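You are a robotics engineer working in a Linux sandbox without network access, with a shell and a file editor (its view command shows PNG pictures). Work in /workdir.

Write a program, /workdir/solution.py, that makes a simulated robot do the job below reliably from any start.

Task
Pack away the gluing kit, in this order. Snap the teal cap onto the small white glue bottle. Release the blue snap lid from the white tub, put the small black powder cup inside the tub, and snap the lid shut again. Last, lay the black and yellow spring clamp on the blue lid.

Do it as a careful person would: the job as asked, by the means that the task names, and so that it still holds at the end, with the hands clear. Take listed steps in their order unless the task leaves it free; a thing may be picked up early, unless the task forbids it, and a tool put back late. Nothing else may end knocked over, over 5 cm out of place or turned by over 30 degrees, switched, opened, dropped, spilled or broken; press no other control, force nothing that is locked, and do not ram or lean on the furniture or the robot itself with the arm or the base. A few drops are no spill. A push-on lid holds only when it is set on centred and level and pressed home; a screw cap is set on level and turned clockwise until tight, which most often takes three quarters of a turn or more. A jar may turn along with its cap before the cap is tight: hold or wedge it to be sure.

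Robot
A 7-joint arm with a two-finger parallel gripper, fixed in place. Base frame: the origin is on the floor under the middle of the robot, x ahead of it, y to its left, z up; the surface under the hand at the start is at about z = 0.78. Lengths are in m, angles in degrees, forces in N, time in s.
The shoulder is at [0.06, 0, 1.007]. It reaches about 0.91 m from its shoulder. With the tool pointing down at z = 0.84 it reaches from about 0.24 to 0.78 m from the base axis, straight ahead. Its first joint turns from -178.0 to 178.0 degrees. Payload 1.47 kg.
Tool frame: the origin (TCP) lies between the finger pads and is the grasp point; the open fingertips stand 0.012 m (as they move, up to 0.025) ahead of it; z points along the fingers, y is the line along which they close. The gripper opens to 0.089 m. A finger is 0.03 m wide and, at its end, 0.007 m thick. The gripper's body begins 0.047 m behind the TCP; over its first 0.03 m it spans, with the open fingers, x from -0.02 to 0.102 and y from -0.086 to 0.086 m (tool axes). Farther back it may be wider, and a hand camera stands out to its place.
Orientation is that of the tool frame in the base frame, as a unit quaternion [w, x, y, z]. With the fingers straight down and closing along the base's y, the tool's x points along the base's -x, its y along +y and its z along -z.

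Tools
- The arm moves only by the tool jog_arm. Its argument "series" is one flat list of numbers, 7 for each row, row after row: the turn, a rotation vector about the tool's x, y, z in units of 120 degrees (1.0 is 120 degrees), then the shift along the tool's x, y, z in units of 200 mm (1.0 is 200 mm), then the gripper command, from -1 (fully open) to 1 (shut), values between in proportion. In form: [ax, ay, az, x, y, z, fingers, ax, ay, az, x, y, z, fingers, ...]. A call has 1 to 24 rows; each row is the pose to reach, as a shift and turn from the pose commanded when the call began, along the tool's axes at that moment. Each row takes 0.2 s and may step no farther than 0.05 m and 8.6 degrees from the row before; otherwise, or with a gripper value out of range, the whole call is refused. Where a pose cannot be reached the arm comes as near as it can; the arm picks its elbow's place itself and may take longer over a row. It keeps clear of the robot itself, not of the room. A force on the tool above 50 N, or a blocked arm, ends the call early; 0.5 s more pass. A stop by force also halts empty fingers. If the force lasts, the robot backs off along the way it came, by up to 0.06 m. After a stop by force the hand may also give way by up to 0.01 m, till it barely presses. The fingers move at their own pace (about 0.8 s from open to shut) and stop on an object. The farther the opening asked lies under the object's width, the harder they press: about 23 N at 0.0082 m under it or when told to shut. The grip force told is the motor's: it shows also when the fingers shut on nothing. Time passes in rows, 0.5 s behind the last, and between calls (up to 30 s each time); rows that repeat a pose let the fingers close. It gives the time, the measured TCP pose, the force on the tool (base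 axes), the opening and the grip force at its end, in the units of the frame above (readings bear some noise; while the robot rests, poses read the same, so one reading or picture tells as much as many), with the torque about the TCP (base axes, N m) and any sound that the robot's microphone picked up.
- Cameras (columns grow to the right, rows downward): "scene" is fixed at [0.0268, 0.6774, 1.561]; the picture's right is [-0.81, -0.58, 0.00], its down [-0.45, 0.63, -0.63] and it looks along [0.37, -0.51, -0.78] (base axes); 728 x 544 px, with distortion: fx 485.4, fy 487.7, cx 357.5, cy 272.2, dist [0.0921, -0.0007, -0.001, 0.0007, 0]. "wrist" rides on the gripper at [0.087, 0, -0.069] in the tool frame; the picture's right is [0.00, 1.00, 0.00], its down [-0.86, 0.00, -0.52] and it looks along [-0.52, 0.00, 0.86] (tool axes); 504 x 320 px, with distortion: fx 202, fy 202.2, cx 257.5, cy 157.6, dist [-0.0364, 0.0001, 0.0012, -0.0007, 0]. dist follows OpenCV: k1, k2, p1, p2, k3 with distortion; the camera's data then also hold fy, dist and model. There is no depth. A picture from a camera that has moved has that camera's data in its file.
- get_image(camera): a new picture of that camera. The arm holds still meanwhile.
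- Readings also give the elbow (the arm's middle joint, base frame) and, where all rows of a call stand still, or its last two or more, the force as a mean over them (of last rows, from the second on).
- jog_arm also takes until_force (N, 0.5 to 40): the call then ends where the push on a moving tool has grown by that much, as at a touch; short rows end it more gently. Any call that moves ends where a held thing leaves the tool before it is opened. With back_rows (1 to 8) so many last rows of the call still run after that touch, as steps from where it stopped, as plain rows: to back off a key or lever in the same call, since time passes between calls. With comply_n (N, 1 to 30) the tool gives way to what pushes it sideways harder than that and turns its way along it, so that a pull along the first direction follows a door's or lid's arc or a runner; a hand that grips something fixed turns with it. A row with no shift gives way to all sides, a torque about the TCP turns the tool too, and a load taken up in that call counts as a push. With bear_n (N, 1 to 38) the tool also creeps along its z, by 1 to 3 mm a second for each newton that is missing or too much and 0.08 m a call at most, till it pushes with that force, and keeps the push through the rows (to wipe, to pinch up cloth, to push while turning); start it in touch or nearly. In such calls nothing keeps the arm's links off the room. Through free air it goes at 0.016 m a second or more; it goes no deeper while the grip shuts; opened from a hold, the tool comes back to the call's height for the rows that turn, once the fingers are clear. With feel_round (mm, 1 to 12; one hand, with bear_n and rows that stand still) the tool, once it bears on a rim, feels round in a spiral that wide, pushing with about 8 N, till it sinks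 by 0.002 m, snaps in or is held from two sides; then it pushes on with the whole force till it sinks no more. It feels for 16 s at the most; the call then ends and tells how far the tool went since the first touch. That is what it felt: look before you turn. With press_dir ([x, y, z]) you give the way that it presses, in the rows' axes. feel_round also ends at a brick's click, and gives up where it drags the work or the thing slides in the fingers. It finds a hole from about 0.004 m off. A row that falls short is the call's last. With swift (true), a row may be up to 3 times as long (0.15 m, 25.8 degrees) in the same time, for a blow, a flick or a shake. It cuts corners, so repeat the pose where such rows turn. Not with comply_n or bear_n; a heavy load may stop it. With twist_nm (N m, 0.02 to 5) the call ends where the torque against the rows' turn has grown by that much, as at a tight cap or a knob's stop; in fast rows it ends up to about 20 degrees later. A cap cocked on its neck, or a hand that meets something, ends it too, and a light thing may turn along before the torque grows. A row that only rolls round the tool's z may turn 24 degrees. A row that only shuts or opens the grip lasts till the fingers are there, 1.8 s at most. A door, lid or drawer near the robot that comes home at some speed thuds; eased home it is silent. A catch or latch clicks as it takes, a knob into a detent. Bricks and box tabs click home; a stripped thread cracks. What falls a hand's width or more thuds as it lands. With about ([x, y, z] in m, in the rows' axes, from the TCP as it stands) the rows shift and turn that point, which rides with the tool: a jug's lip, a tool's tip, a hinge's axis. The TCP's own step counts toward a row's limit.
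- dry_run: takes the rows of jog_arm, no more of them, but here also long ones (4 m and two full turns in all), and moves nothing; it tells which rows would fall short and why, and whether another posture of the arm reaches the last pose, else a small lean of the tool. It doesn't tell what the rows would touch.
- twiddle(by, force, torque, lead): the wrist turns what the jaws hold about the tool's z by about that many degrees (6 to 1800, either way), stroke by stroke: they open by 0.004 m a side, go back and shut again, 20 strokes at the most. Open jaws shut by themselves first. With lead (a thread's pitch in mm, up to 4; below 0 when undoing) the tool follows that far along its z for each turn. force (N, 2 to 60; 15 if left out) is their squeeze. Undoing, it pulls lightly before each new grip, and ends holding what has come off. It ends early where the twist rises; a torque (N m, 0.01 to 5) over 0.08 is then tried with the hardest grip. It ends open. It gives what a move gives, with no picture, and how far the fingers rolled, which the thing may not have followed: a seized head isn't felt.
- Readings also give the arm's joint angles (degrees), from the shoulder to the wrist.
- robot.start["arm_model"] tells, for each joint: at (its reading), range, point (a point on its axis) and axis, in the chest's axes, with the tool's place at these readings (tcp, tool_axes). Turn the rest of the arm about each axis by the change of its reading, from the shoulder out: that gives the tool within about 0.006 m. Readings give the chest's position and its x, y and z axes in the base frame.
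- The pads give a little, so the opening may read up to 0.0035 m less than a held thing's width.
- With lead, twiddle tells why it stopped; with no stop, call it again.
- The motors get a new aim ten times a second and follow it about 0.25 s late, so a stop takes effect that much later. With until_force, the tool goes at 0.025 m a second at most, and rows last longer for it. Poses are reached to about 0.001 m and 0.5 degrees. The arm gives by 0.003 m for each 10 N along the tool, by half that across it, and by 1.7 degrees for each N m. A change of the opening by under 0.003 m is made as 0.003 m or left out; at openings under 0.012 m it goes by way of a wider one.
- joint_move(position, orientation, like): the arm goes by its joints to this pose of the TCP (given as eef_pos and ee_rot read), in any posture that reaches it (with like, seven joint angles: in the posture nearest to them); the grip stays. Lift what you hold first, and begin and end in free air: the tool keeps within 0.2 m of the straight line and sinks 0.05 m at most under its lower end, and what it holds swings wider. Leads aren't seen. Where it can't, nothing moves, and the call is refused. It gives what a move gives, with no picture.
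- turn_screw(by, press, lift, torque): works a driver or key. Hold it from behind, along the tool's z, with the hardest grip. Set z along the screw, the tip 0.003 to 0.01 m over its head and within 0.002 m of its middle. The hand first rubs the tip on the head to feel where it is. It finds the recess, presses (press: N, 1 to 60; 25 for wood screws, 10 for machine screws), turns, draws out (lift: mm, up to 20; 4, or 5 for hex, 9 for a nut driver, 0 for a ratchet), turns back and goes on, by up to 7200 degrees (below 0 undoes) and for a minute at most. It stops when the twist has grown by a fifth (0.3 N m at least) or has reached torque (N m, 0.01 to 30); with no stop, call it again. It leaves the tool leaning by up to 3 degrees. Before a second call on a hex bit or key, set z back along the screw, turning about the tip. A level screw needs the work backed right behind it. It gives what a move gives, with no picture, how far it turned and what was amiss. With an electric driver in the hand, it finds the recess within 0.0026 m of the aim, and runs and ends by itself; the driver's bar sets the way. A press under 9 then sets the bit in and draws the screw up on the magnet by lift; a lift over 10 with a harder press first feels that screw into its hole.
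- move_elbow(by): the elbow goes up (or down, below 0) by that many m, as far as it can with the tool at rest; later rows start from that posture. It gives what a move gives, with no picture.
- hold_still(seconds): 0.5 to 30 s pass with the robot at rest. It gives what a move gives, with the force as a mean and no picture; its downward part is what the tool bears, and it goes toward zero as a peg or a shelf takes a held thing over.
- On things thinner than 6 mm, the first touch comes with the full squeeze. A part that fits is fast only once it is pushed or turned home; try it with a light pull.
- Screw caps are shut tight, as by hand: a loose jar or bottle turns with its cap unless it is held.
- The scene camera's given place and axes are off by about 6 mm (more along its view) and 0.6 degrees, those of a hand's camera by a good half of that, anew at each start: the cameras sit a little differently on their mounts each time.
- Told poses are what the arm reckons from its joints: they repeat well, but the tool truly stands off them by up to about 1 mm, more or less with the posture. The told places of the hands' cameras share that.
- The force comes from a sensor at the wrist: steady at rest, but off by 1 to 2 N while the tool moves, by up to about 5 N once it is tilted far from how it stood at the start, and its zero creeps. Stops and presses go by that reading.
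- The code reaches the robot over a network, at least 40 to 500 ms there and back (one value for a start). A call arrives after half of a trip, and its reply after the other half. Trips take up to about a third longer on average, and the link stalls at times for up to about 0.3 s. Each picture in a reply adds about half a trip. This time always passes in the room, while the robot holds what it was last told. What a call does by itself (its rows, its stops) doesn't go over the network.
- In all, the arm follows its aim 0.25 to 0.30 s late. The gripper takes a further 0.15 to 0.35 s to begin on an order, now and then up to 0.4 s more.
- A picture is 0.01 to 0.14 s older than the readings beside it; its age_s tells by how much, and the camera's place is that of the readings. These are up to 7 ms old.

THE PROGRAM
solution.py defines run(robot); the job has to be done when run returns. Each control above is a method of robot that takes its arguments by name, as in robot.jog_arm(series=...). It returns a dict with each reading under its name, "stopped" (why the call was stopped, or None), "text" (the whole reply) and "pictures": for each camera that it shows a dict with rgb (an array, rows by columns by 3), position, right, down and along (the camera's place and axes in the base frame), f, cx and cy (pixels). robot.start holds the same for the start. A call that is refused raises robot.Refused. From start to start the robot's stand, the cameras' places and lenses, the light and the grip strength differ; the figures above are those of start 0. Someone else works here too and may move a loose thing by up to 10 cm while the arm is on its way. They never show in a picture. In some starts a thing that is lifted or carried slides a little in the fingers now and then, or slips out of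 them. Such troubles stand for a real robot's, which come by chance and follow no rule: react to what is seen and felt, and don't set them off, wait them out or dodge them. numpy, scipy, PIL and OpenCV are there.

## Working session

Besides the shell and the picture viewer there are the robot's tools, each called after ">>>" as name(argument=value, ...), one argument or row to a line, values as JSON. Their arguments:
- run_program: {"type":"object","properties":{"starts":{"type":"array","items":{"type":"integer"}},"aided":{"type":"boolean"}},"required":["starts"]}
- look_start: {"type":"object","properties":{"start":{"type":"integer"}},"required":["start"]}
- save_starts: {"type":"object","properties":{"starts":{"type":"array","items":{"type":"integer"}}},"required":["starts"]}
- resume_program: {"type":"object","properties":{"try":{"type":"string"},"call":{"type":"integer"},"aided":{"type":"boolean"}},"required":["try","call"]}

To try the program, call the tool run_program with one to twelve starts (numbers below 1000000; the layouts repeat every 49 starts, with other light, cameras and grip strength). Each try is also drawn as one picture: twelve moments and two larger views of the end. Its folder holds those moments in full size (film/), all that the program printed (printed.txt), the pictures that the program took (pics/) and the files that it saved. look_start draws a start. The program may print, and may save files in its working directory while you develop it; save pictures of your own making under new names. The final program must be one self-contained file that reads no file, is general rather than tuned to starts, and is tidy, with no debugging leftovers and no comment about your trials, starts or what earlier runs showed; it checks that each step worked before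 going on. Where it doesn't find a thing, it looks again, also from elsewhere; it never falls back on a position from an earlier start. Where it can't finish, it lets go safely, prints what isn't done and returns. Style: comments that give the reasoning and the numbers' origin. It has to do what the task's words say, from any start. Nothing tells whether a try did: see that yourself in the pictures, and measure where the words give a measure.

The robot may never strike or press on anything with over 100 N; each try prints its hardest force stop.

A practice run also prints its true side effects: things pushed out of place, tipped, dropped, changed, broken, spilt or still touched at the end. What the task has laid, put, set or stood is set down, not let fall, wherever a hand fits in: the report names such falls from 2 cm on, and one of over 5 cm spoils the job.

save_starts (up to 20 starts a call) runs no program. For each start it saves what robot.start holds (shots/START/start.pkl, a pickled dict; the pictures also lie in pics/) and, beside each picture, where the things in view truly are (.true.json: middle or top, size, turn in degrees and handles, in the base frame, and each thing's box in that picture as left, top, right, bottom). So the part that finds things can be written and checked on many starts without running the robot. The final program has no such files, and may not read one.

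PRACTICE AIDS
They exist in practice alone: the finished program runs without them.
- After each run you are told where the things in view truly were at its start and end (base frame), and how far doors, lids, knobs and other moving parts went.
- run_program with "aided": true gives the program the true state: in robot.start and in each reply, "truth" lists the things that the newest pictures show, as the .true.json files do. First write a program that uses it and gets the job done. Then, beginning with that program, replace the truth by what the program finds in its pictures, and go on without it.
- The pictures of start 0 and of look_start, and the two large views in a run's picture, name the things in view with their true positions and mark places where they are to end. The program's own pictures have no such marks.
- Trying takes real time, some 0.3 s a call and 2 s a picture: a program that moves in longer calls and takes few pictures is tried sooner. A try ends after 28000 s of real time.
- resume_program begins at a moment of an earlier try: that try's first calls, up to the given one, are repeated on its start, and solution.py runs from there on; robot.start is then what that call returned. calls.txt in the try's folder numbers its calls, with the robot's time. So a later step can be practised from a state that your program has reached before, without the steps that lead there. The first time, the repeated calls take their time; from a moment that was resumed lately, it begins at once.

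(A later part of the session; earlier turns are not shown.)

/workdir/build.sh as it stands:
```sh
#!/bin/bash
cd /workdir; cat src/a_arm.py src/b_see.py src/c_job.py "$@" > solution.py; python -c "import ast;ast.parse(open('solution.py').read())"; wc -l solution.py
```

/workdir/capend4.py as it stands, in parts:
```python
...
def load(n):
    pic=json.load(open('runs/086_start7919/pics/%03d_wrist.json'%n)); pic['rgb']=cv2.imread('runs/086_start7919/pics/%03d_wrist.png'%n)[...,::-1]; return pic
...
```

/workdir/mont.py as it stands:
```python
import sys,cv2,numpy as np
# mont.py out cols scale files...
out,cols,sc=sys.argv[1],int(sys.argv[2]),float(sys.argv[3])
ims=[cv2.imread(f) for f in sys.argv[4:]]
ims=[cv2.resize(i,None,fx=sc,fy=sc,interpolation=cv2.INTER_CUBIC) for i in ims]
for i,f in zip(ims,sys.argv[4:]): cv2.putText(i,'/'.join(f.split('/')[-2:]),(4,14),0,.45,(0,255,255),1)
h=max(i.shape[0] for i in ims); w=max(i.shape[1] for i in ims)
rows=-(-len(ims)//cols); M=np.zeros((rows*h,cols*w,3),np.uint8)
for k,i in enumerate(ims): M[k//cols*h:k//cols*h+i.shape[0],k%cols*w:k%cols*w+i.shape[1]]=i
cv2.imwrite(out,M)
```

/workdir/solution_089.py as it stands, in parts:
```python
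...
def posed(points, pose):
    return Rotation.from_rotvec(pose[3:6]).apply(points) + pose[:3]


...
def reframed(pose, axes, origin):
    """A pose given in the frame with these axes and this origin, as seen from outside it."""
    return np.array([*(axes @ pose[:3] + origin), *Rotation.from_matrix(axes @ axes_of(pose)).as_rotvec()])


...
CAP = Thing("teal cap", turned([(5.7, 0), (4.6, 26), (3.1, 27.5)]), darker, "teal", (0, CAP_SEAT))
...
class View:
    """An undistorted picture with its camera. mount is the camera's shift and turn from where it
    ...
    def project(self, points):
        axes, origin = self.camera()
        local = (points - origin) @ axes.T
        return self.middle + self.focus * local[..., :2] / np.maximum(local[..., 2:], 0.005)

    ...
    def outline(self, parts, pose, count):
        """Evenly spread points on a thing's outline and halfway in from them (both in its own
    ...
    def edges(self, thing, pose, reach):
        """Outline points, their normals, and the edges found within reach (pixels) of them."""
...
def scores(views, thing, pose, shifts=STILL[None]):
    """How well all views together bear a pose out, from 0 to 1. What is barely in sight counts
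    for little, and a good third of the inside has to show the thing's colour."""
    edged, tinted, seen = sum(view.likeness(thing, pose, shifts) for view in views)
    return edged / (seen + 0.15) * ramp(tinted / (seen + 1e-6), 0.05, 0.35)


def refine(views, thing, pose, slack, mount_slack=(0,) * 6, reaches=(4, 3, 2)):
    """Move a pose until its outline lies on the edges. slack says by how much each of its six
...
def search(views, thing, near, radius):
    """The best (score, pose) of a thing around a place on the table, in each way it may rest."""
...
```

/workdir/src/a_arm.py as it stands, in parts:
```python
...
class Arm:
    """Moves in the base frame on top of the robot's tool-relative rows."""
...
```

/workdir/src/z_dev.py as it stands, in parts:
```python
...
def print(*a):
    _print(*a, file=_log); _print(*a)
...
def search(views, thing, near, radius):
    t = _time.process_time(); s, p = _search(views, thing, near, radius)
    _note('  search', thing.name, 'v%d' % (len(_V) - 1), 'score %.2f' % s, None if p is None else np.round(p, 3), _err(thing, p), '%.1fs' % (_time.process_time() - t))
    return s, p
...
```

View /workdir/runs/089_start7919/film.png

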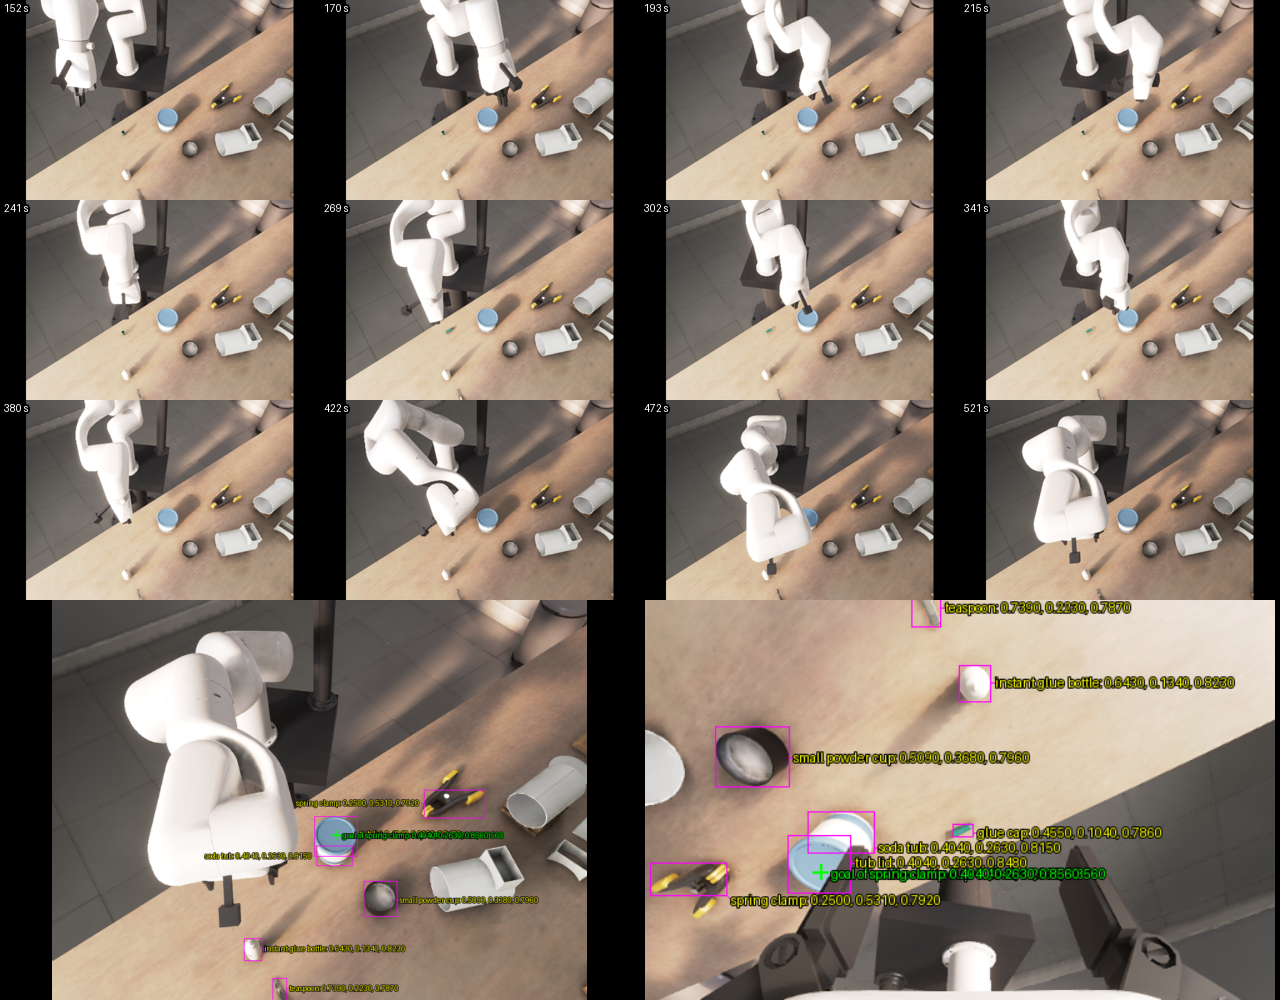

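```bash
cd /workdir && sed -n 110,135p runs/089_start7919/calls.log | cut -c1-150; tail -12 runs/089_start7919/calls.log | cut -c1-150; sed -n 78,104p runs/090_start11/calls.log | cut -c1-170; tail -2 runs/089_start7919/calls.txt; python - <<'E'
import json
V=json.load(open('/workdir/runs/089_start7919/views.json'))
for v in V[19:26]: print(v['name'],v['held'],round(v['pitch']),v['width'])
E
python mont.py /tmp/m.png 2 1.6 runs/089_start7919/v020.png runs/089_start7919/v021.png runs/089_start7919/v022.png runs/089_start7919/v024.png
```

```text
#110 450.9 get_image 0 {} None F None w None 
#111 452.2 jog_arm 4 {} [0.5961, 0.1281, 0.9397] F [0.1, -1.2, 0.5] w 0.0396 
#112 454.6 jog_arm 6 {} [0.4175, 0.0643, 0.94] F [0.3, -1.2, 0.2] w 0.0396 
#113 454.6 get_image 0 {} None F None w None 
#114 456.2 jog_arm 4 {} [0.3959, 0.1414, 0.9405] F [0.1, -1.3, 0.3] w 0.0396 
#115 456.2 get_image 0 {} None F None w None 
#116 459.5 jog_arm 7 {} [0.5842, 0.1635, 0.9405] F [0.1, -1.2, 0.2] w 0.0396 
#117 460.3 jog_arm 2 {} [0.5853, 0.1639, 0.9407] F [-0.2, -1.1, 0.0] w 0.0396 
#118 461.2 jog_arm 2 {} [0.5868, 0.1633, 0.9402] F [0.2, -1.3, 0.2] w 0.0396 
#119 461.2 get_image 0 {} None F None w None 
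#120 462.5 jog_arm 4 {} [0.5945, 0.1381, 0.9408] F [0.1, -1.3, 0.4] w 0.0396 
#121 463.4 jog_arm 5 {} [0.592, 0.1378, 0.9501] F [0.1, -1.3, 0.6] w 0.0396 
#122 465.6 jog_arm 6 {} [0.4187, 0.0637, 0.9497] F [0.2, -1.3, 0.3] w 0.0396 
#123 466.9 jog_arm 2 {'until_force': 6} [0.4181, 0.0645, 0.9396] F [0.1, -1.3, 0.4] w 0.0396 
#124 466.9 get_image 0 {} None F None w None 
#125 468.8 jog_arm 4 {} [0.3945, 0.1417, 0.9409] F [0.3, -1.1, 0.3] w 0.0396 
#126 468.8 get_image 0 {} None F None w None 
#127 472.3 jog_arm 7 {} [0.5839, 0.1632, 0.9412] F [0.3, -1.1, 0.7] w 0.0396 
#128 473.2 jog_arm 2 {} [0.5849, 0.163, 0.9402] F [0.3, -1.5, 0.4] w 0.0396 
#129 474.1 jog_arm 2 {} [0.585, 0.1629, 0.9404] F [0.0, -1.3, 0.3] w 0.0396 
#130 474.1 get_image 0 {} None F None w None 
#131 475.4 jog_arm 4 {} [0.5941, 0.1367, 0.9413] F [0.1, -1.3, 0.2] w 0.0396 
#132 477.5 jog_arm 6 {} [0.4182, 0.0641, 0.9416] F [0.4, -1.2, 0.4] w 0.0396 
#133 477.5 get_image 0 {} None F None w None 
#134 479.3 jog_arm 4 {} [0.395, 0.1421, 0.9417] F [0.1, -1.5, 0.2] w 0.0396 
#135 479.3 get_image 0 {} None F None w None 
#162 510.1 jog_arm 4 {} [0.5924, 0.1274, 0.9576] F [-0.1, -1.1, 0.3] w 0.0888 
#163 511.0 jog_arm 3 {} [0.5914, 0.1275, 0.9614] F [0.0, -1.4, 0.2] w 0.0888 
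#164 512.0 jog_arm 3 {} [0.5895, 0.1272, 0.9674] F [-0.2, -1.2, 0.2] w 0.0888 
#165 513.0 jog_arm 3 {} [0.5885, 0.1266, 0.9721] F [0.0, -1.0, 0.4] w 0.0888 
#166 513.9 jog_arm 3 {} [0.5873, 0.1264, 0.9762] F [0.1, -1.1, 0.4] w 0.0888 
#167 514.9 jog_arm 3 {} [0.5858, 0.1263, 0.9791] F [0.2, -1.2, 0.5] w 0.0888 
#168 515.9 jog_arm 3 {} [0.5847, 0.1262, 0.9824] F [-0.1, -1.4, 0.4] w 0.0888 
#169 517.4 jog_arm 3 {} [0.5835, 0.1259, 0.9868] F [-0.2, -1.0, 0.3] w 0.0888 
#170 518.4 jog_arm 3 {} [0.5829, 0.1254, 0.99] F [-0.1, -1.1, 0.3] w 0.0888 
#171 519.3 jog_arm 3 {} [0.581, 0.1254, 0.9943] F [0.1, -1.1, 0.7] w 0.0888 
#172 520.2 jog_arm 2 {} [0.5798, 0.1247, 0.9959] F [0.0, -1.2, 0.7] w 0.0888 
#173 521.1 jog_arm 2 {} [0.5788, 0.1242, 0.9984] F [0.1, -1.2, 0.6] w 0.0888 
#78 259.7 get_image 0 {} None F None w None 
#79 259.7 dry_run 9 {} None F None w None 
#80 266.1 jog_arm 23 {} [0.6635, -0.0015, 0.9157] F [-2.5, 1.0, -0.4] w 0.0132 
#81 268.7 jog_arm 4 {} [0.6685, 0.0077, 0.9151] F [-3.3, 1.7, -1.0] w 0.0132 
#82 269.8 jog_arm 2 {} [0.6683, 0.0075, 0.9148] F [-3.0, 1.9, -0.8] w 0.0132 
#83 270.8 jog_arm 2 {} [0.6683, 0.0075, 0.9148] F [-2.9, 1.7, -0.9] w 0.0132 
#84 272.6 jog_arm 4 {'until_force': 6} [0.6682, 0.0079, 0.9135] F [-3.3, 1.8, -0.9] w 0.0132 
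#85 273.7 jog_arm 4 {'until_force': 6} [0.6671, 0.0081, 0.9124] F [-3.1, 1.4, -1.0] w 0.0132 
#86 275.0 jog_arm 4 {'until_force': 6} [0.6668, 0.0089, 0.9118] F [-3.2, 1.6, -0.9] w 0.0132 
#87 275.0 get_image 0 {} None F None w None 
#88 276.5 jog_arm 2 {} [0.6665, 0.0097, 0.911] F [-2.9, 1.9, -1.1] w 0.0132 
#89 277.6 jog_arm 2 {} [0.6649, 0.009, 0.9097] F [-3.0, 1.4, -0.6] w 0.0132 
#90 278.7 jog_arm 2 {} [0.6646, 0.0096, 0.9084] F [-3.2, 1.4, -1.0] w 0.0132 
#91 280.0 jog_arm 11 {'until_force': 2.5} [0.6633, 0.0098, 0.9055] F [-3.1, 1.7, -0.8] w 0.0132 
#92 281.2 jog_arm 2 {} [0.6635, 0.0098, 0.915] F [-3.0, 1.9, -0.8] w 0.0132 
#93 286.7 jog_arm 23 {} [0.6097, -0.0678, 0.9155] F [-0.4, -0.5, 0.2] w 0.0132 
#94 288.4 jog_arm 4 {} [0.6048, -0.0757, 0.9147] F [-0.6, 0.0, 0.0] w 0.0132 
#95 292.8 jog_arm 10 {'until_force': 6} [0.6038, -0.0756, 0.8298] F [-0.8, -0.1, 0.1] w 0.0132 
#96 294.0 jog_arm 2 {'until_force': 6} [0.6047, -0.0751, 0.8311] F [-0.9, 0.0, 0.1] w 0.0132 
#97 296.6 jog_arm 10 {'until_force': 2.5} [0.6047, -0.0758, 0.8055] F [-0.8, -0.3, 0.4] w 0.0132 stopped in row 9: the force on the tool changed by as much a
#98 297.8 jog_arm 4 {'until_force': 3.0} [0.6048, -0.0755, 0.8055] F [-0.7, 0.0, 0.3] w 0.0132 stopped in row 2: the force on the tool changed by as much a
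#99 299.2 jog_arm 1 {} [0.6048, -0.0757, 0.8055] F [-0.7, -0.1, 0.2] w 0.0405 
#100 300.7 jog_arm 3 {} [0.6048, -0.0757, 0.8055] F [-0.6, 0.0, 0.1] w 0.0405 
#101 303.1 jog_arm 8 {} [0.6055, -0.0764, 0.9401] F [-0.8, -0.1, 0.2] w 0.04 
#102 306.3 jog_arm 12 {} [0.5592, -0.0927, 0.9399] F [-0.7, -0.1, 0.2] w 0.04 
#103 306.3 get_image 0 {} None F None w None 
#104 308.3 jog_arm 3 {} [0.5672, -0.0139, 0.9397] F [-0.8, 0.0, 0.1] w 0.04 
336 520.2 s jog_arm
337 521.1 s jog_arm
v019 None 0 0.04
v020 teal cap 0 0.0133
v021 teal cap -92 0.0127
v022 teal cap 0 0.0127
v023 teal cap 0 0.0127
v024 teal cap -91 0.0127
v025 None 0 0.0396
```

View /tmp/m.png

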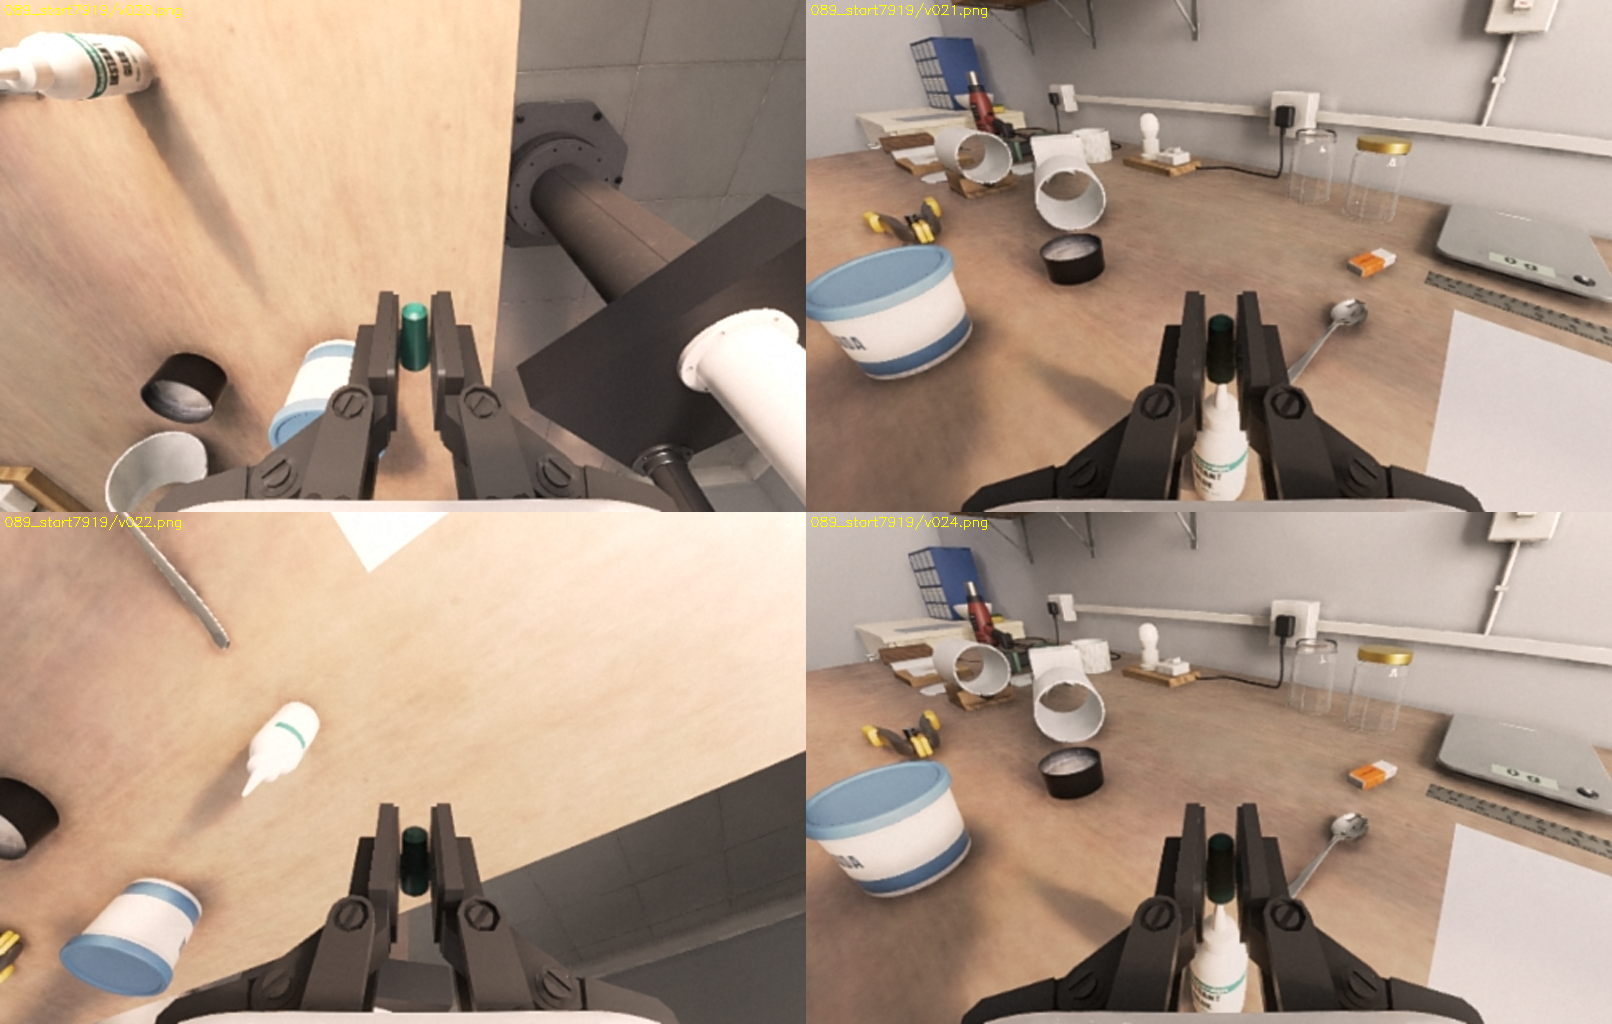

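```bash
cd /workdir && cat > src/t_probe2.py <<'E'

def run(robot):
    arm = Arm(robot)
    r = robot.get_image(camera='wrist')
    print([l for l in robot.start['text'].splitlines() if 'joint' in l or 'elbow' in l])
    for t in r.get('truth') or []:
        if t['name'] == 'glue cap':
            print(t, 'centre in hand', np.round(arm.axes.T @ (np.array(t['centre']) - arm.p) * 1e3, 1))
    print([(j['at'], j['range']) for j in (robot.start.get('arm_model') or {}).get('joints', [])] if isinstance(robot.start.get('arm_model'), dict) else robot.start.get('arm_model'))
E
./build.sh src/t_probe2.py; python - <<'E'
import pickle,glob
s=pickle.load(open(sorted(glob.glob('/workdir/shots/*/start.pkl'))[0],'rb')); print(s.keys()); print(s['arm_model'])
E
```

```text
1277 solution.py
dict_keys(['stopped', 'text', 'time_s', 'eef_pos', 'ee_rot', 'wrist_force', 'torque', 'grip_width', 'grasp_force', 'joint angles', 'elbow', 'chest position', 'chest axes', 'pictures', 'arm_model'])
{'at': [42.05, -15.22, -0.08, 106.41, -0.04, 88.74, -138.11], 'range': [[-175.0, 175.0], [-116.0, 118.0], [-175.0, 175.0], [-3.0, 181.0], [-175.0, 175.0], [-95.0, 178.0], [-175.0, 175.0]], 'point': [[0.06, 0.0, 0.0], [0.06, 0.0, 0.0], [0.0029, -0.0515, 0.2827], [0.0406, -0.0176, 0.2965], [0.2964, 0.2124, 0.3668], [0.2964, 0.2124, 0.3668], [0.353, 0.2633, 0.2699]], 'axis': [[0.0, 0.0, 1.0], [-0.6698, 0.7425, 0.0], [-0.1949, -0.1758, 0.9649], [-0.6688, 0.7435, 0.0004], [0.7433, 0.6686, -0.0209], [-0.6688, 0.7435, -0.0002], [0.001, 0.0006, -1.0]], 'slides': [False, False, False, False, False, False, False], 'tcp': [0.3531, 0.2634, 0.1201], 'tool_axes': [[-1.0, -0.0014, -0.001], [-0.0014, 1.0, 0.0006], [0.001, 0.0006, -1.0]]}
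```

>>> resume_program(
  try="089_start7919",
  call=231,
  aided=true,
)

```text
start 7919: the program ran to its end; ended at 388 s after 1 calls; force stops 0; side effects: glue/cap is still touched; picture: runs/091_start7919/film.png
truly, at the start (base frame, m): instant glue bottle middle [0.643, 0.134, 0.823], turned -45.0 degrees; soda tub middle [0.403, 0.262, 0.815], turned -45.0 degrees; small powder cup middle [0.509, 0.368, 0.796], turned -45.0 degrees; spring clamp middle [0.25, 0.531, 0.792], turned -45.0 degrees; tub lid middle [0.403, 0.262, 0.848], turned -45.0 degrees; pipe lamp body middle [0.459, 0.543, 0.836], turned -69.0 degrees; marked pipe middle [0.24, 0.707, 0.848], turned -45.0 degrees
truly, at the end (base frame, m): instant glue bottle middle [0.643, 0.134, 0.823], turned -45.0 degrees; soda tub middle [0.404, 0.263, 0.815], turned -45.0 degrees; small powder cup middle [0.509, 0.368, 0.796], turned -45.0 degrees; spring clamp middle [0.25, 0.531, 0.792], turned -45.0 degrees; tub lid middle [0.404, 0.263, 0.848], turned -45.0 degrees; glue cap middle [0.643, 0.133, 0.888], turned 151.0 degrees; teaspoon middle [0.739, 0.223, 0.787], turned 37.0 degrees; paper sheet middle [0.923, 0.074, 0.78], its own corners [[0.743, 0.102, 0.78], [0.957, -0.104, 0.78], [1.103, 0.047, 0.78], [0.889, 0.253, 0.78]], 100% lying open; eraser middle [0.849, 0.339, 0.786], turned 25.0 degrees; steel ruler middle [1.047, 0.156, 0.78], turned -47.0 degrees; kitchen scale tare button middle [1.042, 0.257, 0.799], slid to -0.0 (shut 0.0, open 0.002)
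truly, parts that move: kitchen scale tare button slides from 0 (shut) to 2 (open) mm: -0 at the start, -0 to -0 on the way, -0 at the end
['joint angles: [-69.3, 111.7, 88.2, 100.2, -20.7, 52.5, -88.8]', 'elbow: [0.2051, -0.2359, 0.8972]', "joints allow a turn about the tool's z of: [310.0, -90.0]"]
{'name': 'glue cap', 'centre': [0.643, 0.133, 0.888], 'size': [0.014, 0.014, 0.028], 'yaw': 151.0, 'tilt': 0, 'foot_top_z': [0.874, 0.902]} centre in hand [-4.4 -0.2 19.1]
[]
```

>>> resume_program(
  try="089_start7919",
  call=263,
  aided=true,
)

```text
start 7919: the program ran to its end; ended at 439 s after 1 calls; force stops 0; side effects: none; picture: runs/092_start7919/film.png
truly, at the start (base frame, m): instant glue bottle middle [0.643, 0.134, 0.823], turned -45.0 degrees; soda tub middle [0.403, 0.262, 0.815], turned -45.0 degrees; small powder cup middle [0.509, 0.368, 0.796], turned -45.0 degrees; spring clamp middle [0.25, 0.531, 0.792], turned -45.0 degrees; tub lid middle [0.403, 0.262, 0.848], turned -45.0 degrees; pipe lamp body middle [0.459, 0.543, 0.836], turned -69.0 degrees; marked pipe middle [0.24, 0.707, 0.848], turned -45.0 degrees
truly, at the end (base frame, m): instant glue bottle middle [0.643, 0.134, 0.823], turned -45.0 degrees; soda tub middle [0.404, 0.263, 0.815], turned -45.0 degrees; small powder cup middle [0.509, 0.368, 0.796], turned -45.0 degrees; spring clamp middle [0.25, 0.531, 0.792], turned -45.0 degrees; tub lid middle [0.404, 0.263, 0.848], turned -45.0 degrees; teaspoon middle [0.739, 0.223, 0.787], turned 37.0 degrees; glue cap middle [0.456, 0.103, 0.786], turned 41.0 degrees; paper sheet middle [0.923, 0.074, 0.78], its own corners [[0.743, 0.102, 0.78], [0.957, -0.104, 0.78], [1.103, 0.047, 0.78],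 [0.889, 0.253, 0.78]], 100% lying open
truly, parts that move: kitchen scale tare button slides from 0 (shut) to 2 (open) mm: -0 at the start, -0 to -0 on the way, -0 at the end
['joint angles: [-130.0, -39.4, 121.9, 84.5, 33.4, 76.7, -22.6]', 'elbow: [0.2271, 0.1301, 1.2162]', "joints allow a turn about the tool's z of: [210.0, -170.0]"]
{'name': 'glue cap', 'centre': [0.456, 0.103, 0.786], 'size': [0.014, 0.014, 0.028], 'yaw': 41.0, 'tilt': 91, 'foot_top_z': [0.777, 0.796]} centre in hand [-175.5  -49.5  160.4]
[]
```

```bash
cd /workdir && ls runs/091_start7919 runs/091_start7919/pics | tail; python - <<'E'
import cv2, numpy as np, glob, json, runpy
S=runpy.run_path('solution_089.py'); globals().update(S)
V=json.load(open('runs/089_start7919/views.json'))
f=sorted(glob.glob('runs/091_start7919/pics/*wrist.png'))[-1]
ims=[]
for n,name in ((20,'runs/089_start7919/v020.png'),(21,'runs/089_start7919/v021.png'),(21,f)):
    x=V[n]; pic=dict(x['cam']); pic['rgb']=cv2.imread(name)[...,::-1]; v=View(pic,np.array(x['mount']))
    im=np.clip(v.rgb*1.5,0,255).astype(np.uint8)[170:260,215:305,::-1]; im=cv2.resize(im,(540,540),interpolation=cv2.INTER_CUBIC)
    for seat,col in (([-0.0182,0,0.0199],(0,0,255)),([-0.0198,0,0.0162],(255,0,0))):
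        s=np.array([*seat,0,np.radians(88),0]); p=reframed(s,np.array(x['R']),np.array(x['p']))
        pts,_,_=v.outline(CAP.parts,p,60)
        for q in v.project(posed(pts,p)): cv2.circle(im,tuple(((q-[215,170]+0.5)*6).astype(int)),1,col,-1)
    ims.append(im)
cv2.imwrite('/tmp/m.png',np.hstack(ims))
E
```

```text
calls.txt
film
film.png
pics
printed.txt
solution.py

runs/091_start7919/pics:
274_wrist.json
274_wrist.png
```

View /tmp/m.png

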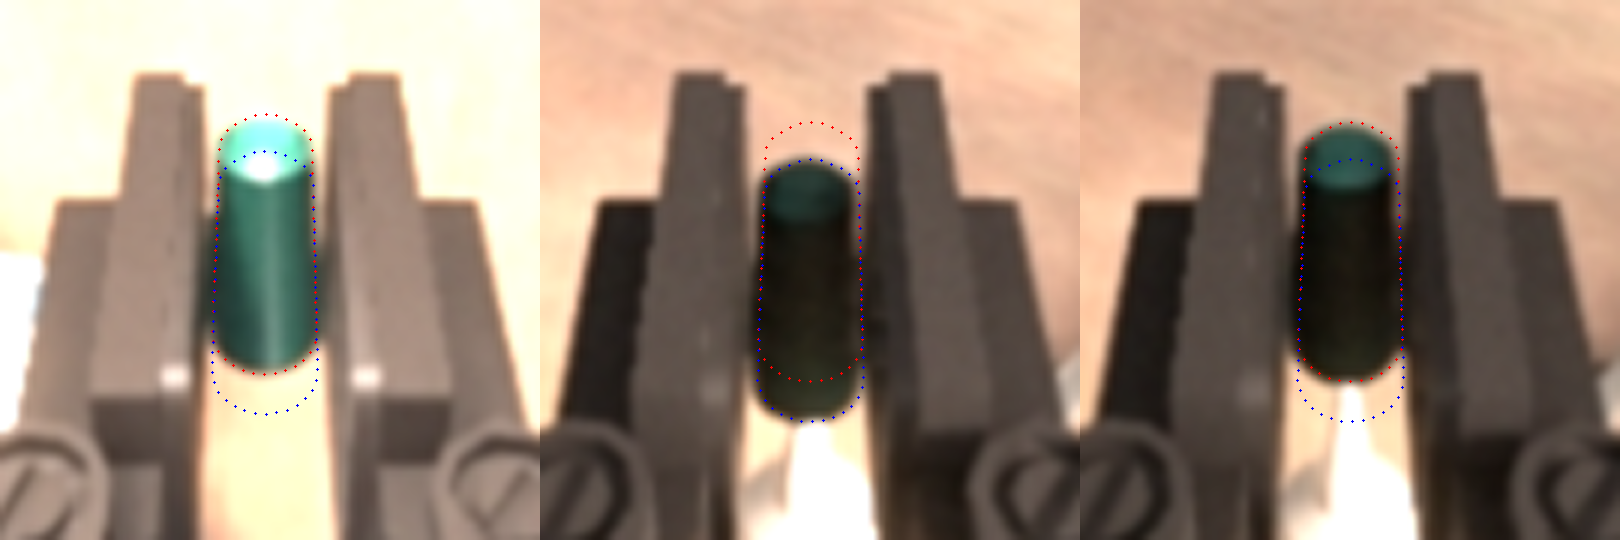

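```bash
cd /workdir && python - <<'E'
import cv2, numpy as np, glob, json, runpy
S=runpy.run_path('solution_089.py'); globals().update(S)
V=json.load(open('runs/089_start7919/views.json'))
f=sorted(glob.glob('runs/091_start7919/pics/*wrist.png'))[-1]
def misfit(view,pose):
    points,normals,pixels=view.edges(CAP,pose,2)
    m=((view.project(posed(points,pose))-pixels)*normals).sum(1)
    ends=np.abs(normals[:,1])>0.7
    return 'ends %.2f (%d) sides %.2f (%d)'%(np.median(m[ends]),ends.sum(),np.median(m[~ends]),(~ends).sum())
for n,name in ((20,'runs/089_start7919/v020.png'),(21,f),(21,'runs/089_start7919/v021.png'),(22,'runs/089_start7919/v022.png'),(24,'runs/089_start7919/v024.png')):
    x=V[n]; pic=dict(x['cam']); pic['rgb']=cv2.imread(name)[...,::-1]; v=View(pic,np.array(x['mount']))
    print(name)
    for seat in ([-0.0182,0,0.0199],) if name==f or n==20 else ([-0.0198,0,0.0162],[-0.0247,0,0.0199],[-0.022,0,0.018]):
        s=np.array([*seat,0,np.radians(88),0]); p=reframed(s,np.array(x['R']),np.array(x['p']))
        p=refine([v],CAP,p,(0.0007,0.0007,0.0007,0,0,0))
        print('  ',np.round(np.array(x['R']).T@(p[:3]-x['p'])*1e3,1),'score %.2f'%scores([v],CAP,p)[0],misfit(v,p))
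E
grep -h "check_grip" runs/0[3-7]*/log.txt | grep -v "^ *!" | awk '{print $4,$5}' | sort | uniq -c | head; python - <<'E'
import glob,re
for f in sorted(glob.glob('/workdir/runs/*/log.txt')):
    last=None
    for l in open(f):
        if ' leave ' in l or ' grip ' in l: last=None
        m=re.search(r'check_grip (\w+ \w+) seat \[(.*?)\] pitch (\S+)(.*)',l)
        if m:
            if last and last[1]==m[1] and last[2]!=m[2]: print(f[14:-8],m[1],'[',last[2],']',last[3],'->[',m[2],']',m[3],m[4])
            last=m
E
```

```text
runs/089_start7919/v020.png
   [-18.2  -0.1  19.8] score 0.61 ends -0.02 (25) sides -0.02 (56)
runs/091_start7919/pics/274_wrist.png
   [-18.3  -0.7  19.7] score 0.44 ends -0.03 (26) sides 0.08 (58)
runs/089_start7919/v021.png
   [-19.7  -0.8  16. ] score 0.29 ends -0.25 (25) sides 0.20 (65)
   [-24.3  -0.7  19.4] score 0.17 ends -0.56 (23) sides -0.09 (65)
   [-21.5  -0.8  17.5] score 0.28 ends -0.55 (25) sides 0.06 (65)
runs/089_start7919/v022.png
   [-19.9  -0.5  15.2] score 0.72 ends -0.19 (25) sides 0.11 (65)
   [-23.8  -0.4  19.5] score 0.70 ends -0.39 (22) sides -0.32 (66)
   [-21.7  -0.5  16.9] score 0.74 ends -0.67 (25) sides -0.04 (65)
runs/089_start7919/v024.png
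   [-21.7  -0.8  14.2] score 0.21 ends -0.40 (26) sides 0.37 (63)
   [-25.8  -0.7  18.8] score 0.26 ends 0.18 (16) sides -0.04 (61)
   [-23.5  -0.8  16.2] score 0.24 ends -0.30 (21) sides 0.17 (62)
    483 blue lid
    210 powder cup
    210 spring clamp
    165 teal cap
032_start1 teal cap [ -0.4 -0.2 38.5 ] 0.2 ->[ -0.6 -0.3 38.7 ] 0.4  err [-0.4  0.5 -0.5] tilt 1
032_start1 teal cap [ -0.6 -0.3 38.7 ] 0.4 ->[ -0.7 -0.4 39.  ] 0.9  err [-0.1  0.  -0.2] tilt 1
032_start1 teal cap [ -0.7 -0.4 39.  ] 0.9 ->[ -0.8 -0.4 39.3 ] 1.1  err [-0.2  0.2 -0.9] tilt 1
032_start1 powder cup [  0.7  0.2 43.9 ] 0.2 ->[  1.  -0.2 43.7 ] 0.7  err [1.1 0.  1.1] tilt 1
032_start1 powder cup [  1.  -0.2 43.7 ] 0.7 ->[  0.7 -0.4 43.7 ] 0.6  err [0.4 1.1 1.4] tilt 1
032_start1 powder cup [  0.7 -0.4 43.7 ] 0.6 ->[ -0.3 -0.5 44.7 ] -1.8  err [-0.4  0.9 -0.8] tilt 1
032_start1 blue lid [ -29.6  -0.   17.1 ] -0.2 ->[ -29.4  -0.1  16.7 ] 0.1  err [0.7 0.4 0.2] tilt 0
032_start1 blue lid [ -29.4  -0.1  16.7 ] 0.1 ->[ -29.3  -0.1  16.6 ] 0.3  err [0.3 0.6 0.3] tilt 0
032_start1 blue lid [ -29.3  -0.1  16.6 ] 0.3 ->[ -29.3  -0.2  16.4 ] 0.3  err [0.7 0.8 0.2] tilt 0
032_start1 spring clamp [ 19.7  0.2 26.  ] -0.6 ->[ 19.7 -0.2 27.1 ] 0.1  err [ 0.5  0.1 -0.4] tilt 1
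032_start1 spring clamp [ 19.7 -0.2 27.1 ] 0.1 ->[ 19.3 -1.  28.1 ] -0.0  err [ 0.5  0.7 -1.3] tilt 2
032_start1 spring clamp [ 19.3 -1.  28.1 ] -0.0 ->[ 19.5 -0.7 29.3 ] 1.7  err [ 0.5  0.7 -3.2] tilt 2
034_start11 teal cap [ -0.6 -0.1 37.6 ] -0.5 ->[ -0.5 -0.2 37.2 ] -0.7  err [0.4 0.2 0.8] tilt 1
034_start11 teal cap [ -0.5 -0.2 37.2 ] -0.7 ->[ -0.2 -0.1 37.1 ] -0.9  err [0.4 0.5 1.2] tilt 1
034_start11 teal cap [ -0.2 -0.1 37.1 ] -0.9 ->[ -0.1 -0.2 36.9 ] -1.1  err [0.8 0.2 1.4] tilt 1
034_start11 powder cup [  0.2 -0.7 43.4 ] 0.5 ->[  0.9 -0.6 42.9 ] 0.9  err [0.5 0.5 0.9] tilt 0
034_start11 powder cup [  0.9 -0.6 42.9 ] 0.9 ->[  0.6 -0.6 43.2 ] 0.5  err [ 1.  -0.   1.3] tilt 1
034_start11 powder cup [  0.6 -0.6 43.2 ] 0.5 ->[ -0.2 -0.7 43.8 ] -1.0  err [-0.9 -0.1  0. ] tilt 1
034_start11 blue lid [ -29.1   0.   17.1 ] -0.7 ->[ -28.8   0.2  16.7 ] -0.4  err [-0.   0.2  0.1] tilt 0
034_start11 blue lid [ -28.8   0.2  16.7 ] -0.4 ->[ -28.8   0.1  16.6 ] -0.2  err [0.8 0.3 0. ] tilt 0
034_start11 blue lid [ -28.8   0.1  16.6 ] -0.2 ->[ -30.2   0.2  16.4 ] -0.1  err [1.5 0.1 0.7] tilt 0
034_start11 blue lid [ -28.6  -0.4  17.  ] -0.7 ->[ -28.1  -0.1  16.7 ] -0.3  err [ 0.3 -0.2  0.1] tilt 1
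034_start11 blue lid [ -28.1  -0.1  16.7 ] -0.3 ->[ -28.    0.   16.5 ] -0.2  err [0.5 0.2 0.7] tilt 0
034_start11 blue lid [ -28.    0.   16.5 ] -0.2 ->[ -28.    0.2  16.3 ] -0.2  err [0.4 0.6 0.1] tilt 0
034_start11 blue lid [ -29.   -0.2  17.1 ] -0.2 ->[ -28.8  -0.1  16.8 ] 0.1  err [0.5 0.5 0.3] tilt 0
034_start11 blue lid [ -28.8  -0.1  16.8 ] 0.1 ->[ -28.8  -0.2  16.6 ] 0.3  err [1.  0.1 0.7] tilt 1
034_start11 blue lid [ -28.8  -0.2  16.6 ] 0.3 ->[ -28.8  -0.1  16.6 ] 0.3  err [ 0.3 -0.1  0.2] tilt 0
034_start11 spring clamp [ 20.8 -0.5 28.  ] 1.0 ->[ 20.6  0.6 31.1 ] 3.5  err [ 1.2 -0.2 -4.7] tilt 2
034_start11 spring clamp [ 20.6  0.6 31.1 ] 3.5 ->[ 20.4 -0.1 31.5 ] 3.7  err [ 1.1  0.3 -4.6] tilt 1
034_start11 spring clamp [ 20.4 -0.1 31.5 ] 3.7 ->[ 20.4  0.1 32.2 ] 3.9  err [-0.  -0.7 -5.3] tilt 5
034_start13 teal cap [ -0.9 -0.1 40.8 ] 1.3 ->[ -1.  -0.3 40.7 ] 1.5  err [-1.6 -0.1 -2.8] tilt 0
034_start13 teal cap [ -1.  -0.3 40.7 ] 1.5 ->[ -1.3 -0.1 41.3 ] 2.2  err [-1.7 -0.3 -2.6] tilt 0
034_start13 teal cap [ -1.3 -0.1 41.3 ] 2.2 ->[ -1.6 -0.  41.6 ] 2.7  err [-3.  -0.1 -3.2] tilt 3
034_start13 powder cup [  0.3 -0.2 43.9 ] -0.1 ->[  0.5 -0.3 43.3 ] 0.5  err [0.3 0.6 0.1] tilt 1
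034_start13 powder cup [  0.5 -0.3 43.3 ] 0.5 ->[  0.3 -0.4 43.2 ] 0.4  err [0.  1.1 1.2] tilt 1
034_start13 powder cup [  0.3 -0.4 43.2 ] 0.4 ->[ -0.7 -0.6 43.5 ] 1.9  err [-0.5  0.1  0.5] tilt 1
034_start13 blue lid [ -28.7  -0.1  16.8 ] -0.2 ->[ -28.2   0.2  16.3 ] 0.1  err [0.5 0.9 0.6] tilt 0
034_start13 blue lid [ -28.2   0.2  16.3 ] 0.1 ->[ -28.    0.5  16.2 ] 0.3  err [0.3 0.4 1.1] tilt 0
034_start16 teal cap [ -1.4  0.  38.8 ] -0.0 ->[ -1.9  0.2 39.6 ] 0.7  err [-1.2  0.3 -1. ] tilt 1
034_start16 teal cap [ -1.9  0.2 39.6 ] 0.7 ->[ -2.4  0.3 40.1 ] 0.9  err [-1.3 -0.7 -1.3] tilt 1
034_start16 teal cap [ -2.4  0.3 40.1 ] 0.9 ->[ -2.7  0.2 40.5 ] 1.4  err [-2.4 -0.3 -2.3] tilt 1
034_start16 powder cup [ -0.2 -0.1 44.3 ] 0.9 ->[  0.   0.1 43.8 ] 1.5  err [ 0.3 -0.1  0.9] tilt 1
034_start16 powder cup [  0.   0.1 43.8 ] 1.5 ->[ -0.   0.2 43.9 ] 1.3  err [0.5 0.2 0.7] tilt 1
034_start16 powder cup [ -0.   0.2 43.9 ] 1.3 ->[ -1.   0.1 44.7 ] -0.4  err [-0.7  0.  -0.5] tilt 1
034_start16 blue lid [ -29.3   0.1  16.4 ] 0.0 ->[ -29.    0.7  16.  ] 0.3  err [ 1.  -0.2  0.1] tilt 0
034_start16 blue lid [ -29.    0.7  16.  ] 0.3 ->[ -28.8   0.8  15.8 ] 0.5  err [ 0.4 -0.6  0.1] tilt 0
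034_start16 blue lid [ -28.8   0.8  15.8 ] 0.5 ->[ -28.8   1.   15.9 ] 0.2  err [ 0.2 -0.   0.2] tilt 0
034_start16 spring clamp [ 19.8 -0.7 25.4 ] -0.3 ->[ 20.3  0.4 30.4 ] 4.0  err [ 1.5  0.2 -4.9] tilt 1
034_start16 spring clamp [ 20.3  0.4 30.4 ] 4.0 ->[ 20.5  0.4 30.9 ] 4.7  err [ 1.1 -0.1 -5.2] tilt 2
034_start16 spring clamp [ 20.5  0.4 30.9 ] 4.7 ->[ 20.5  0.7 30.9 ] 4.6  err [ 0.2 -0.1 -4.8] tilt 6
034_start6 teal cap [ -0.6  0.1 38.  ] 0.7 ->[ -0.7  0.1 38.1 ] 0.8  err [ 0.2  0.3 -0. ] tilt 1
034_start6 teal cap [ -0.7  0.1 38.1 ] 0.8 ->[ -0.6  0.1 38.3 ] 1.0  err [-0.  -0.2  0.5] tilt 1
034_start6 teal cap [ -0.6  0.1 38.3 ] 1.0 ->[ -0.6  0.2 38.2 ] 1.0  err [ 0.3 -0.1 -0.5] tilt 1
034_start6 powder cup [  0.5  0.4 44.2 ] 0.3 ->[  0.8  0.3 43.8 ] 0.5  err [0.4 0.1 0.5] tilt 1
034_start6 powder cup [  0.8  0.3 43.8 ] 0.5 ->[  0.7  0.3 43.7 ] 0.3  err [0.5 0.4 1. ] tilt 0
034_start6 powder cup [  0.7  0.3 43.7 ] 0.3 ->[ -0.3  0.1 44.6 ] -1.3  err [-0.5 -0.1  0.2] tilt 1
034_start6 blue lid [ -29.1  -0.2  17.3 ] -0.6 ->[ -28.5   0.2  17.  ] 0.1  err [ 0.8 -0.4  0.5] tilt 0
034_start6 blue lid [ -28.5   0.2  17.  ] 0.1 ->[ -28.    0.4  16.8 ] 0.5  err [1.  0.1 0.4] tilt 0
034_start6 blue lid [ -28.    0.4  16.8 ] 0.5 ->[ -27.9   0.3  16.8 ] 0.5  err [ 1.1 -0.3  0. ] tilt 0
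034_start6 spring clamp [ 20.7 -0.3 25.8 ] -0.7 ->[ 20.8  0.4 27.  ] -0.1  err [ 0.3 -0.3 -0.8] tilt 1
034_start6 spring clamp [ 20.8  0.4 27.  ] -0.1 ->[ 20.8  0.5 27.5 ] 0.2  err [ 0.5 -0.7 -1.7] tilt 2
034_start6 spring clamp [ 20.8  0.5 27.5 ] 0.2 ->[ 20.4  0.7 28.1 ] 0.1  err [-0.3 -0.7 -2.5] tilt 2
039_start13 teal cap [ -0.7 -0.1 38.3 ] -0.1 ->[ -2.6  0.1 40.3 ] 0.9  err [-2.  -0.1 -1.2] tilt 0
039_start15 spring clamp [ 21.4  0.2 29.6 ] 3.4 ->[ 21.5  4.2 26.7 ] 3.5  err [-2.  -5.8 -1.7] tilt 7
039_start6 spring clamp [ 19.8 -0.4 26.1 ] -0.1 ->[ 20.3  1.4 30.  ] 2.6  err [ 0.5 -1.6 -4.2] tilt 2
042_start10 spring clamp [ -20.6  -0.7  26.2 ] 0.0 ->[ -24.5  -0.5  27.6 ] 0.0  err [-3.8 -2.6 -2.3] tilt 2
042_start11 blue lid [ -24.7  -0.2  15.8 ] -0.2 ->[ -29.    0.5  15.7 ] 0.1  err [ 0.5 -1.   0.9] tilt 8
042_start11 spring clamp [ 19.9 -0.1 26.3 ] 0.5 ->[ 18.2 -0.2 29.1 ] 0.4  err [-0.4 -0.3 -2.6] tilt 2
042_start13 powder cup [  0.6 -0.5 44.1 ] -0.0 ->[ -1.9 -0.8 44.7 ] 1.8  err [-2.1 -0.7 -0.5] tilt 1
042_start13 spring clamp [ 20.8 -0.  29.5 ] 2.0 ->[ 21.6 -2.9 32.8 ] 1.7  err [-2.6  1.3 -6.5] tilt 5
042_start21 spring clamp [ 19.5 -0.6 26.5 ] -0.3 ->[ 24.4  0.2 29.5 ] 2.0  err [ 2.4  0.  -4.5] tilt 3
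042_start22 spring clamp [ 20.5 -0.2 26.6 ] -0.0 ->[ 23.1 -2.2 30.  ] -1.8  err [-2.4  1.3 -2.5] tilt 3
042_start23 blue lid [ -24.2   0.3  15.2 ] -0.4 ->[ -21.    0.7  14.2 ] -0.9  err [5.9 6.5 1.1] tilt 6
042_start23 blue lid [ -24.   -0.4  15.5 ] -0.8 ->[ -20.4  -1.   15.  ] -0.3  err [ 1.8  2.9 -0.2] tilt 5
042_start23 blue lid [ -25.7  -0.2  15.4 ] -0.9 ->[ -21.5   0.   14.  ] -1.9  err [2.6 3.6 0.1] tilt 7
043_start30 spring clamp [ 19.6 -0.1 26.  ] 0.1 ->[ 23.2 -0.7 32.4 ] 1.9  err [-1.7  0.  -7.3] tilt 3
043_start32 powder cup [  0.7  0.3 45.1 ] 0.2 ->[ -0.7 -0.2 45.3 ] -2.6  err [-1.2 -0.1 -0.6] tilt 1
043_start34 blue lid [ -23.6   0.6  14.4 ] -0.1 ->[ -26.8   0.8  14.9 ] 0.2  err [-0.1 -0.4 -0.2] tilt 8
043_start38 blue lid [ -23.9  -0.1  15.6 ] -0.1 ->[ -31.9   0.1  15.9 ] 5.0  err [ 3.7 -3.2  1.2] tilt 8
044_start11 teal cap [ -18.4   0.1  19.8 ] -92.2 ->[ -19.9   0.3  19.2 ] -93.1  err [-15.1  -1.   13.2] tilt 91
044_start11 teal cap [ -19.9   0.3  19.2 ] -93.1 ->[ -19.7   0.3  17.1 ] -92.3  err [-0.1 -0.  -0.5] tilt 1
046_start60 blue lid [ -23.2  -0.   16.  ] 0.2 ->[ -31.2   0.3  16.3 ] 1.0  
046_start65 teal cap [  0.2  0.7 37.7 ] 0.0 ->[ -1.3 -0.2 40.2 ] 1.9  
046_start68 powder cup [ -0.   0.1 44.8 ] -0.4 ->[ -2.3 -1.  45.4 ] -3.0  
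046_start71 blue lid [ -24.7  -0.1  12.9 ] 5.1 ->[ -29.3   0.2  15.5 ] 2.2  
058_start50 blue lid [ -23.5   0.2  15.7 ] -0.7 ->[ -27.7   0.5  15.8 ] 0.0  err [ 0.4 -0.2  0.5] tilt 7
061_start51 powder cup [  0.2  0.4 44.3 ] -0.3 ->[ -0.1  0.6 43.2 ] -1.1  err [ 0.2 -0.   0.1] tilt 0
062_start75 blue lid [ -25.5   0.8  12.8 ] 6.7 ->[ -27.6   1.4  16.1 ] 4.0  
062_start75 blue lid [ -27.6   1.4  16.1 ] 4.0 ->[ -26.3   0.8  16.1 ] 1.2  
062_start77 blue lid [ -24.4   2.1  12.8 ] 6.0 ->[ -26.6   0.8  16.1 ] 3.6  
062_start78 blue lid [ -23.3   1.   15.7 ] -0.6 ->[ -29.4   0.6  16.2 ] 0.3  
062_start78 spring clamp [ 20.3  0.3 25.9 ] 0.0 ->[ 21.6 -1.1 32.4 ] -0.9  
063_start45 spring clamp [ -20.4  -0.4  26.5 ] 0.6 ->[ -24.4   0.9  29.5 ] 0.4  err [-4.2 -3.3 -2.9] tilt 1
064_start45 spring clamp [ 32.  20.5 26.2 ] -0.2 ->[ 29.9 20.3 31.6 ] -1.6  err [-21.3  38.2  -6.2] tilt 178
067_start500021 powder cup [  0.6 -0.1 44.6 ] 0.2 ->[ -0.6 -0.1 44.3 ] -1.5  err [-1.5 -0.6 -0.2] tilt 0
067_start500021 blue lid [ -24.7   1.1  12.8 ] 6.6 ->[ -31.4   1.1  16.6 ] 3.9  err [-5.1 -3.9  1. ] tilt 14
067_start999331 blue lid [ -24.6   0.8  12.2 ] 6.3 ->[ -25.8   0.   15.4 ] 0.4  err [-0.2 -1.1 -0.3] tilt 14
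068_start999331 spring clamp [ -19.8   0.   26.3 ] -0.0 ->[ -30.5  -0.1  27.  ] -0.6  err [-6.5 -2.9 -0.1] tilt 4
069_start999331 spring clamp [ -20.2   0.2  26.7 ] 0.2 ->[ -26.3   2.2  27.2 ] -0.3  err [-4.7 -4.4 -0.6] tilt 3
070_start101 spring clamp [  32.1 -20.5  26.7 ] -0.1 ->[  31.2 -19.8  28.7 ] -0.3  err [-2.3 -0.  -2.1] tilt 1
070_start102 blue lid [ -23.6   0.6  15.9 ] -0.8 ->[ -25.3  -0.1  16.3 ] 0.9  err [-0.2  0.1 -0.2] tilt 6
071_start101 blue lid [ -24.1  -0.1  16.1 ] -0.2 ->[ -26.    0.3  16.  ] 1.2  err [ 0.4 -0.1  0.1] tilt 8
071_start96 powder cup [ -0.1 -0.4 44.  ] -0.2 ->[ -1.1  0.  43.3 ] -1.1  err [-0.8 -0.4 -0.7] tilt 1
071_start98 blue lid [ -25.8  -0.2  15.2 ] -0.7 ->[ -28.5   0.4  16.1 ] 0.2  err [ 1. -0. -0.] tilt 0
079_start108 blue lid [ -21.1  -0.1  15.2 ] 4.1 ->[ -24.1   0.2  16.9 ] 3.9  err [ 0.8  0.7 -0.6] tilt 5
079_start108 blue lid [ -24.1   0.2  16.9 ] 3.9 ->[ -28.7   0.4  18.2 ] 4.2  err [ 1.   0.7 -0.1] tilt 2
081_start108 blue lid [ -26.2   0.   12.3 ] -7.8 ->[ -28.    0.5  12.5 ] -7.1  err [-0.3  0.8 -0.4] tilt 7
081_start108 spring clamp [ 19.7 -0.6 26.1 ] 0.1 ->[ 19.1 -0.5 29.  ] -0.2  err [-0.4  1.6 -3.7] tilt 2
088_start7919 blue lid [ -24.   -0.3  15.6 ] -1.1 ->[ -29.    0.   16.3 ] -0.4  
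089_start7919 teal cap [ -18.2  -0.1  19.9 ] -92.4 ->[ -19.8  -0.4  16.2 ] -91.8  
```

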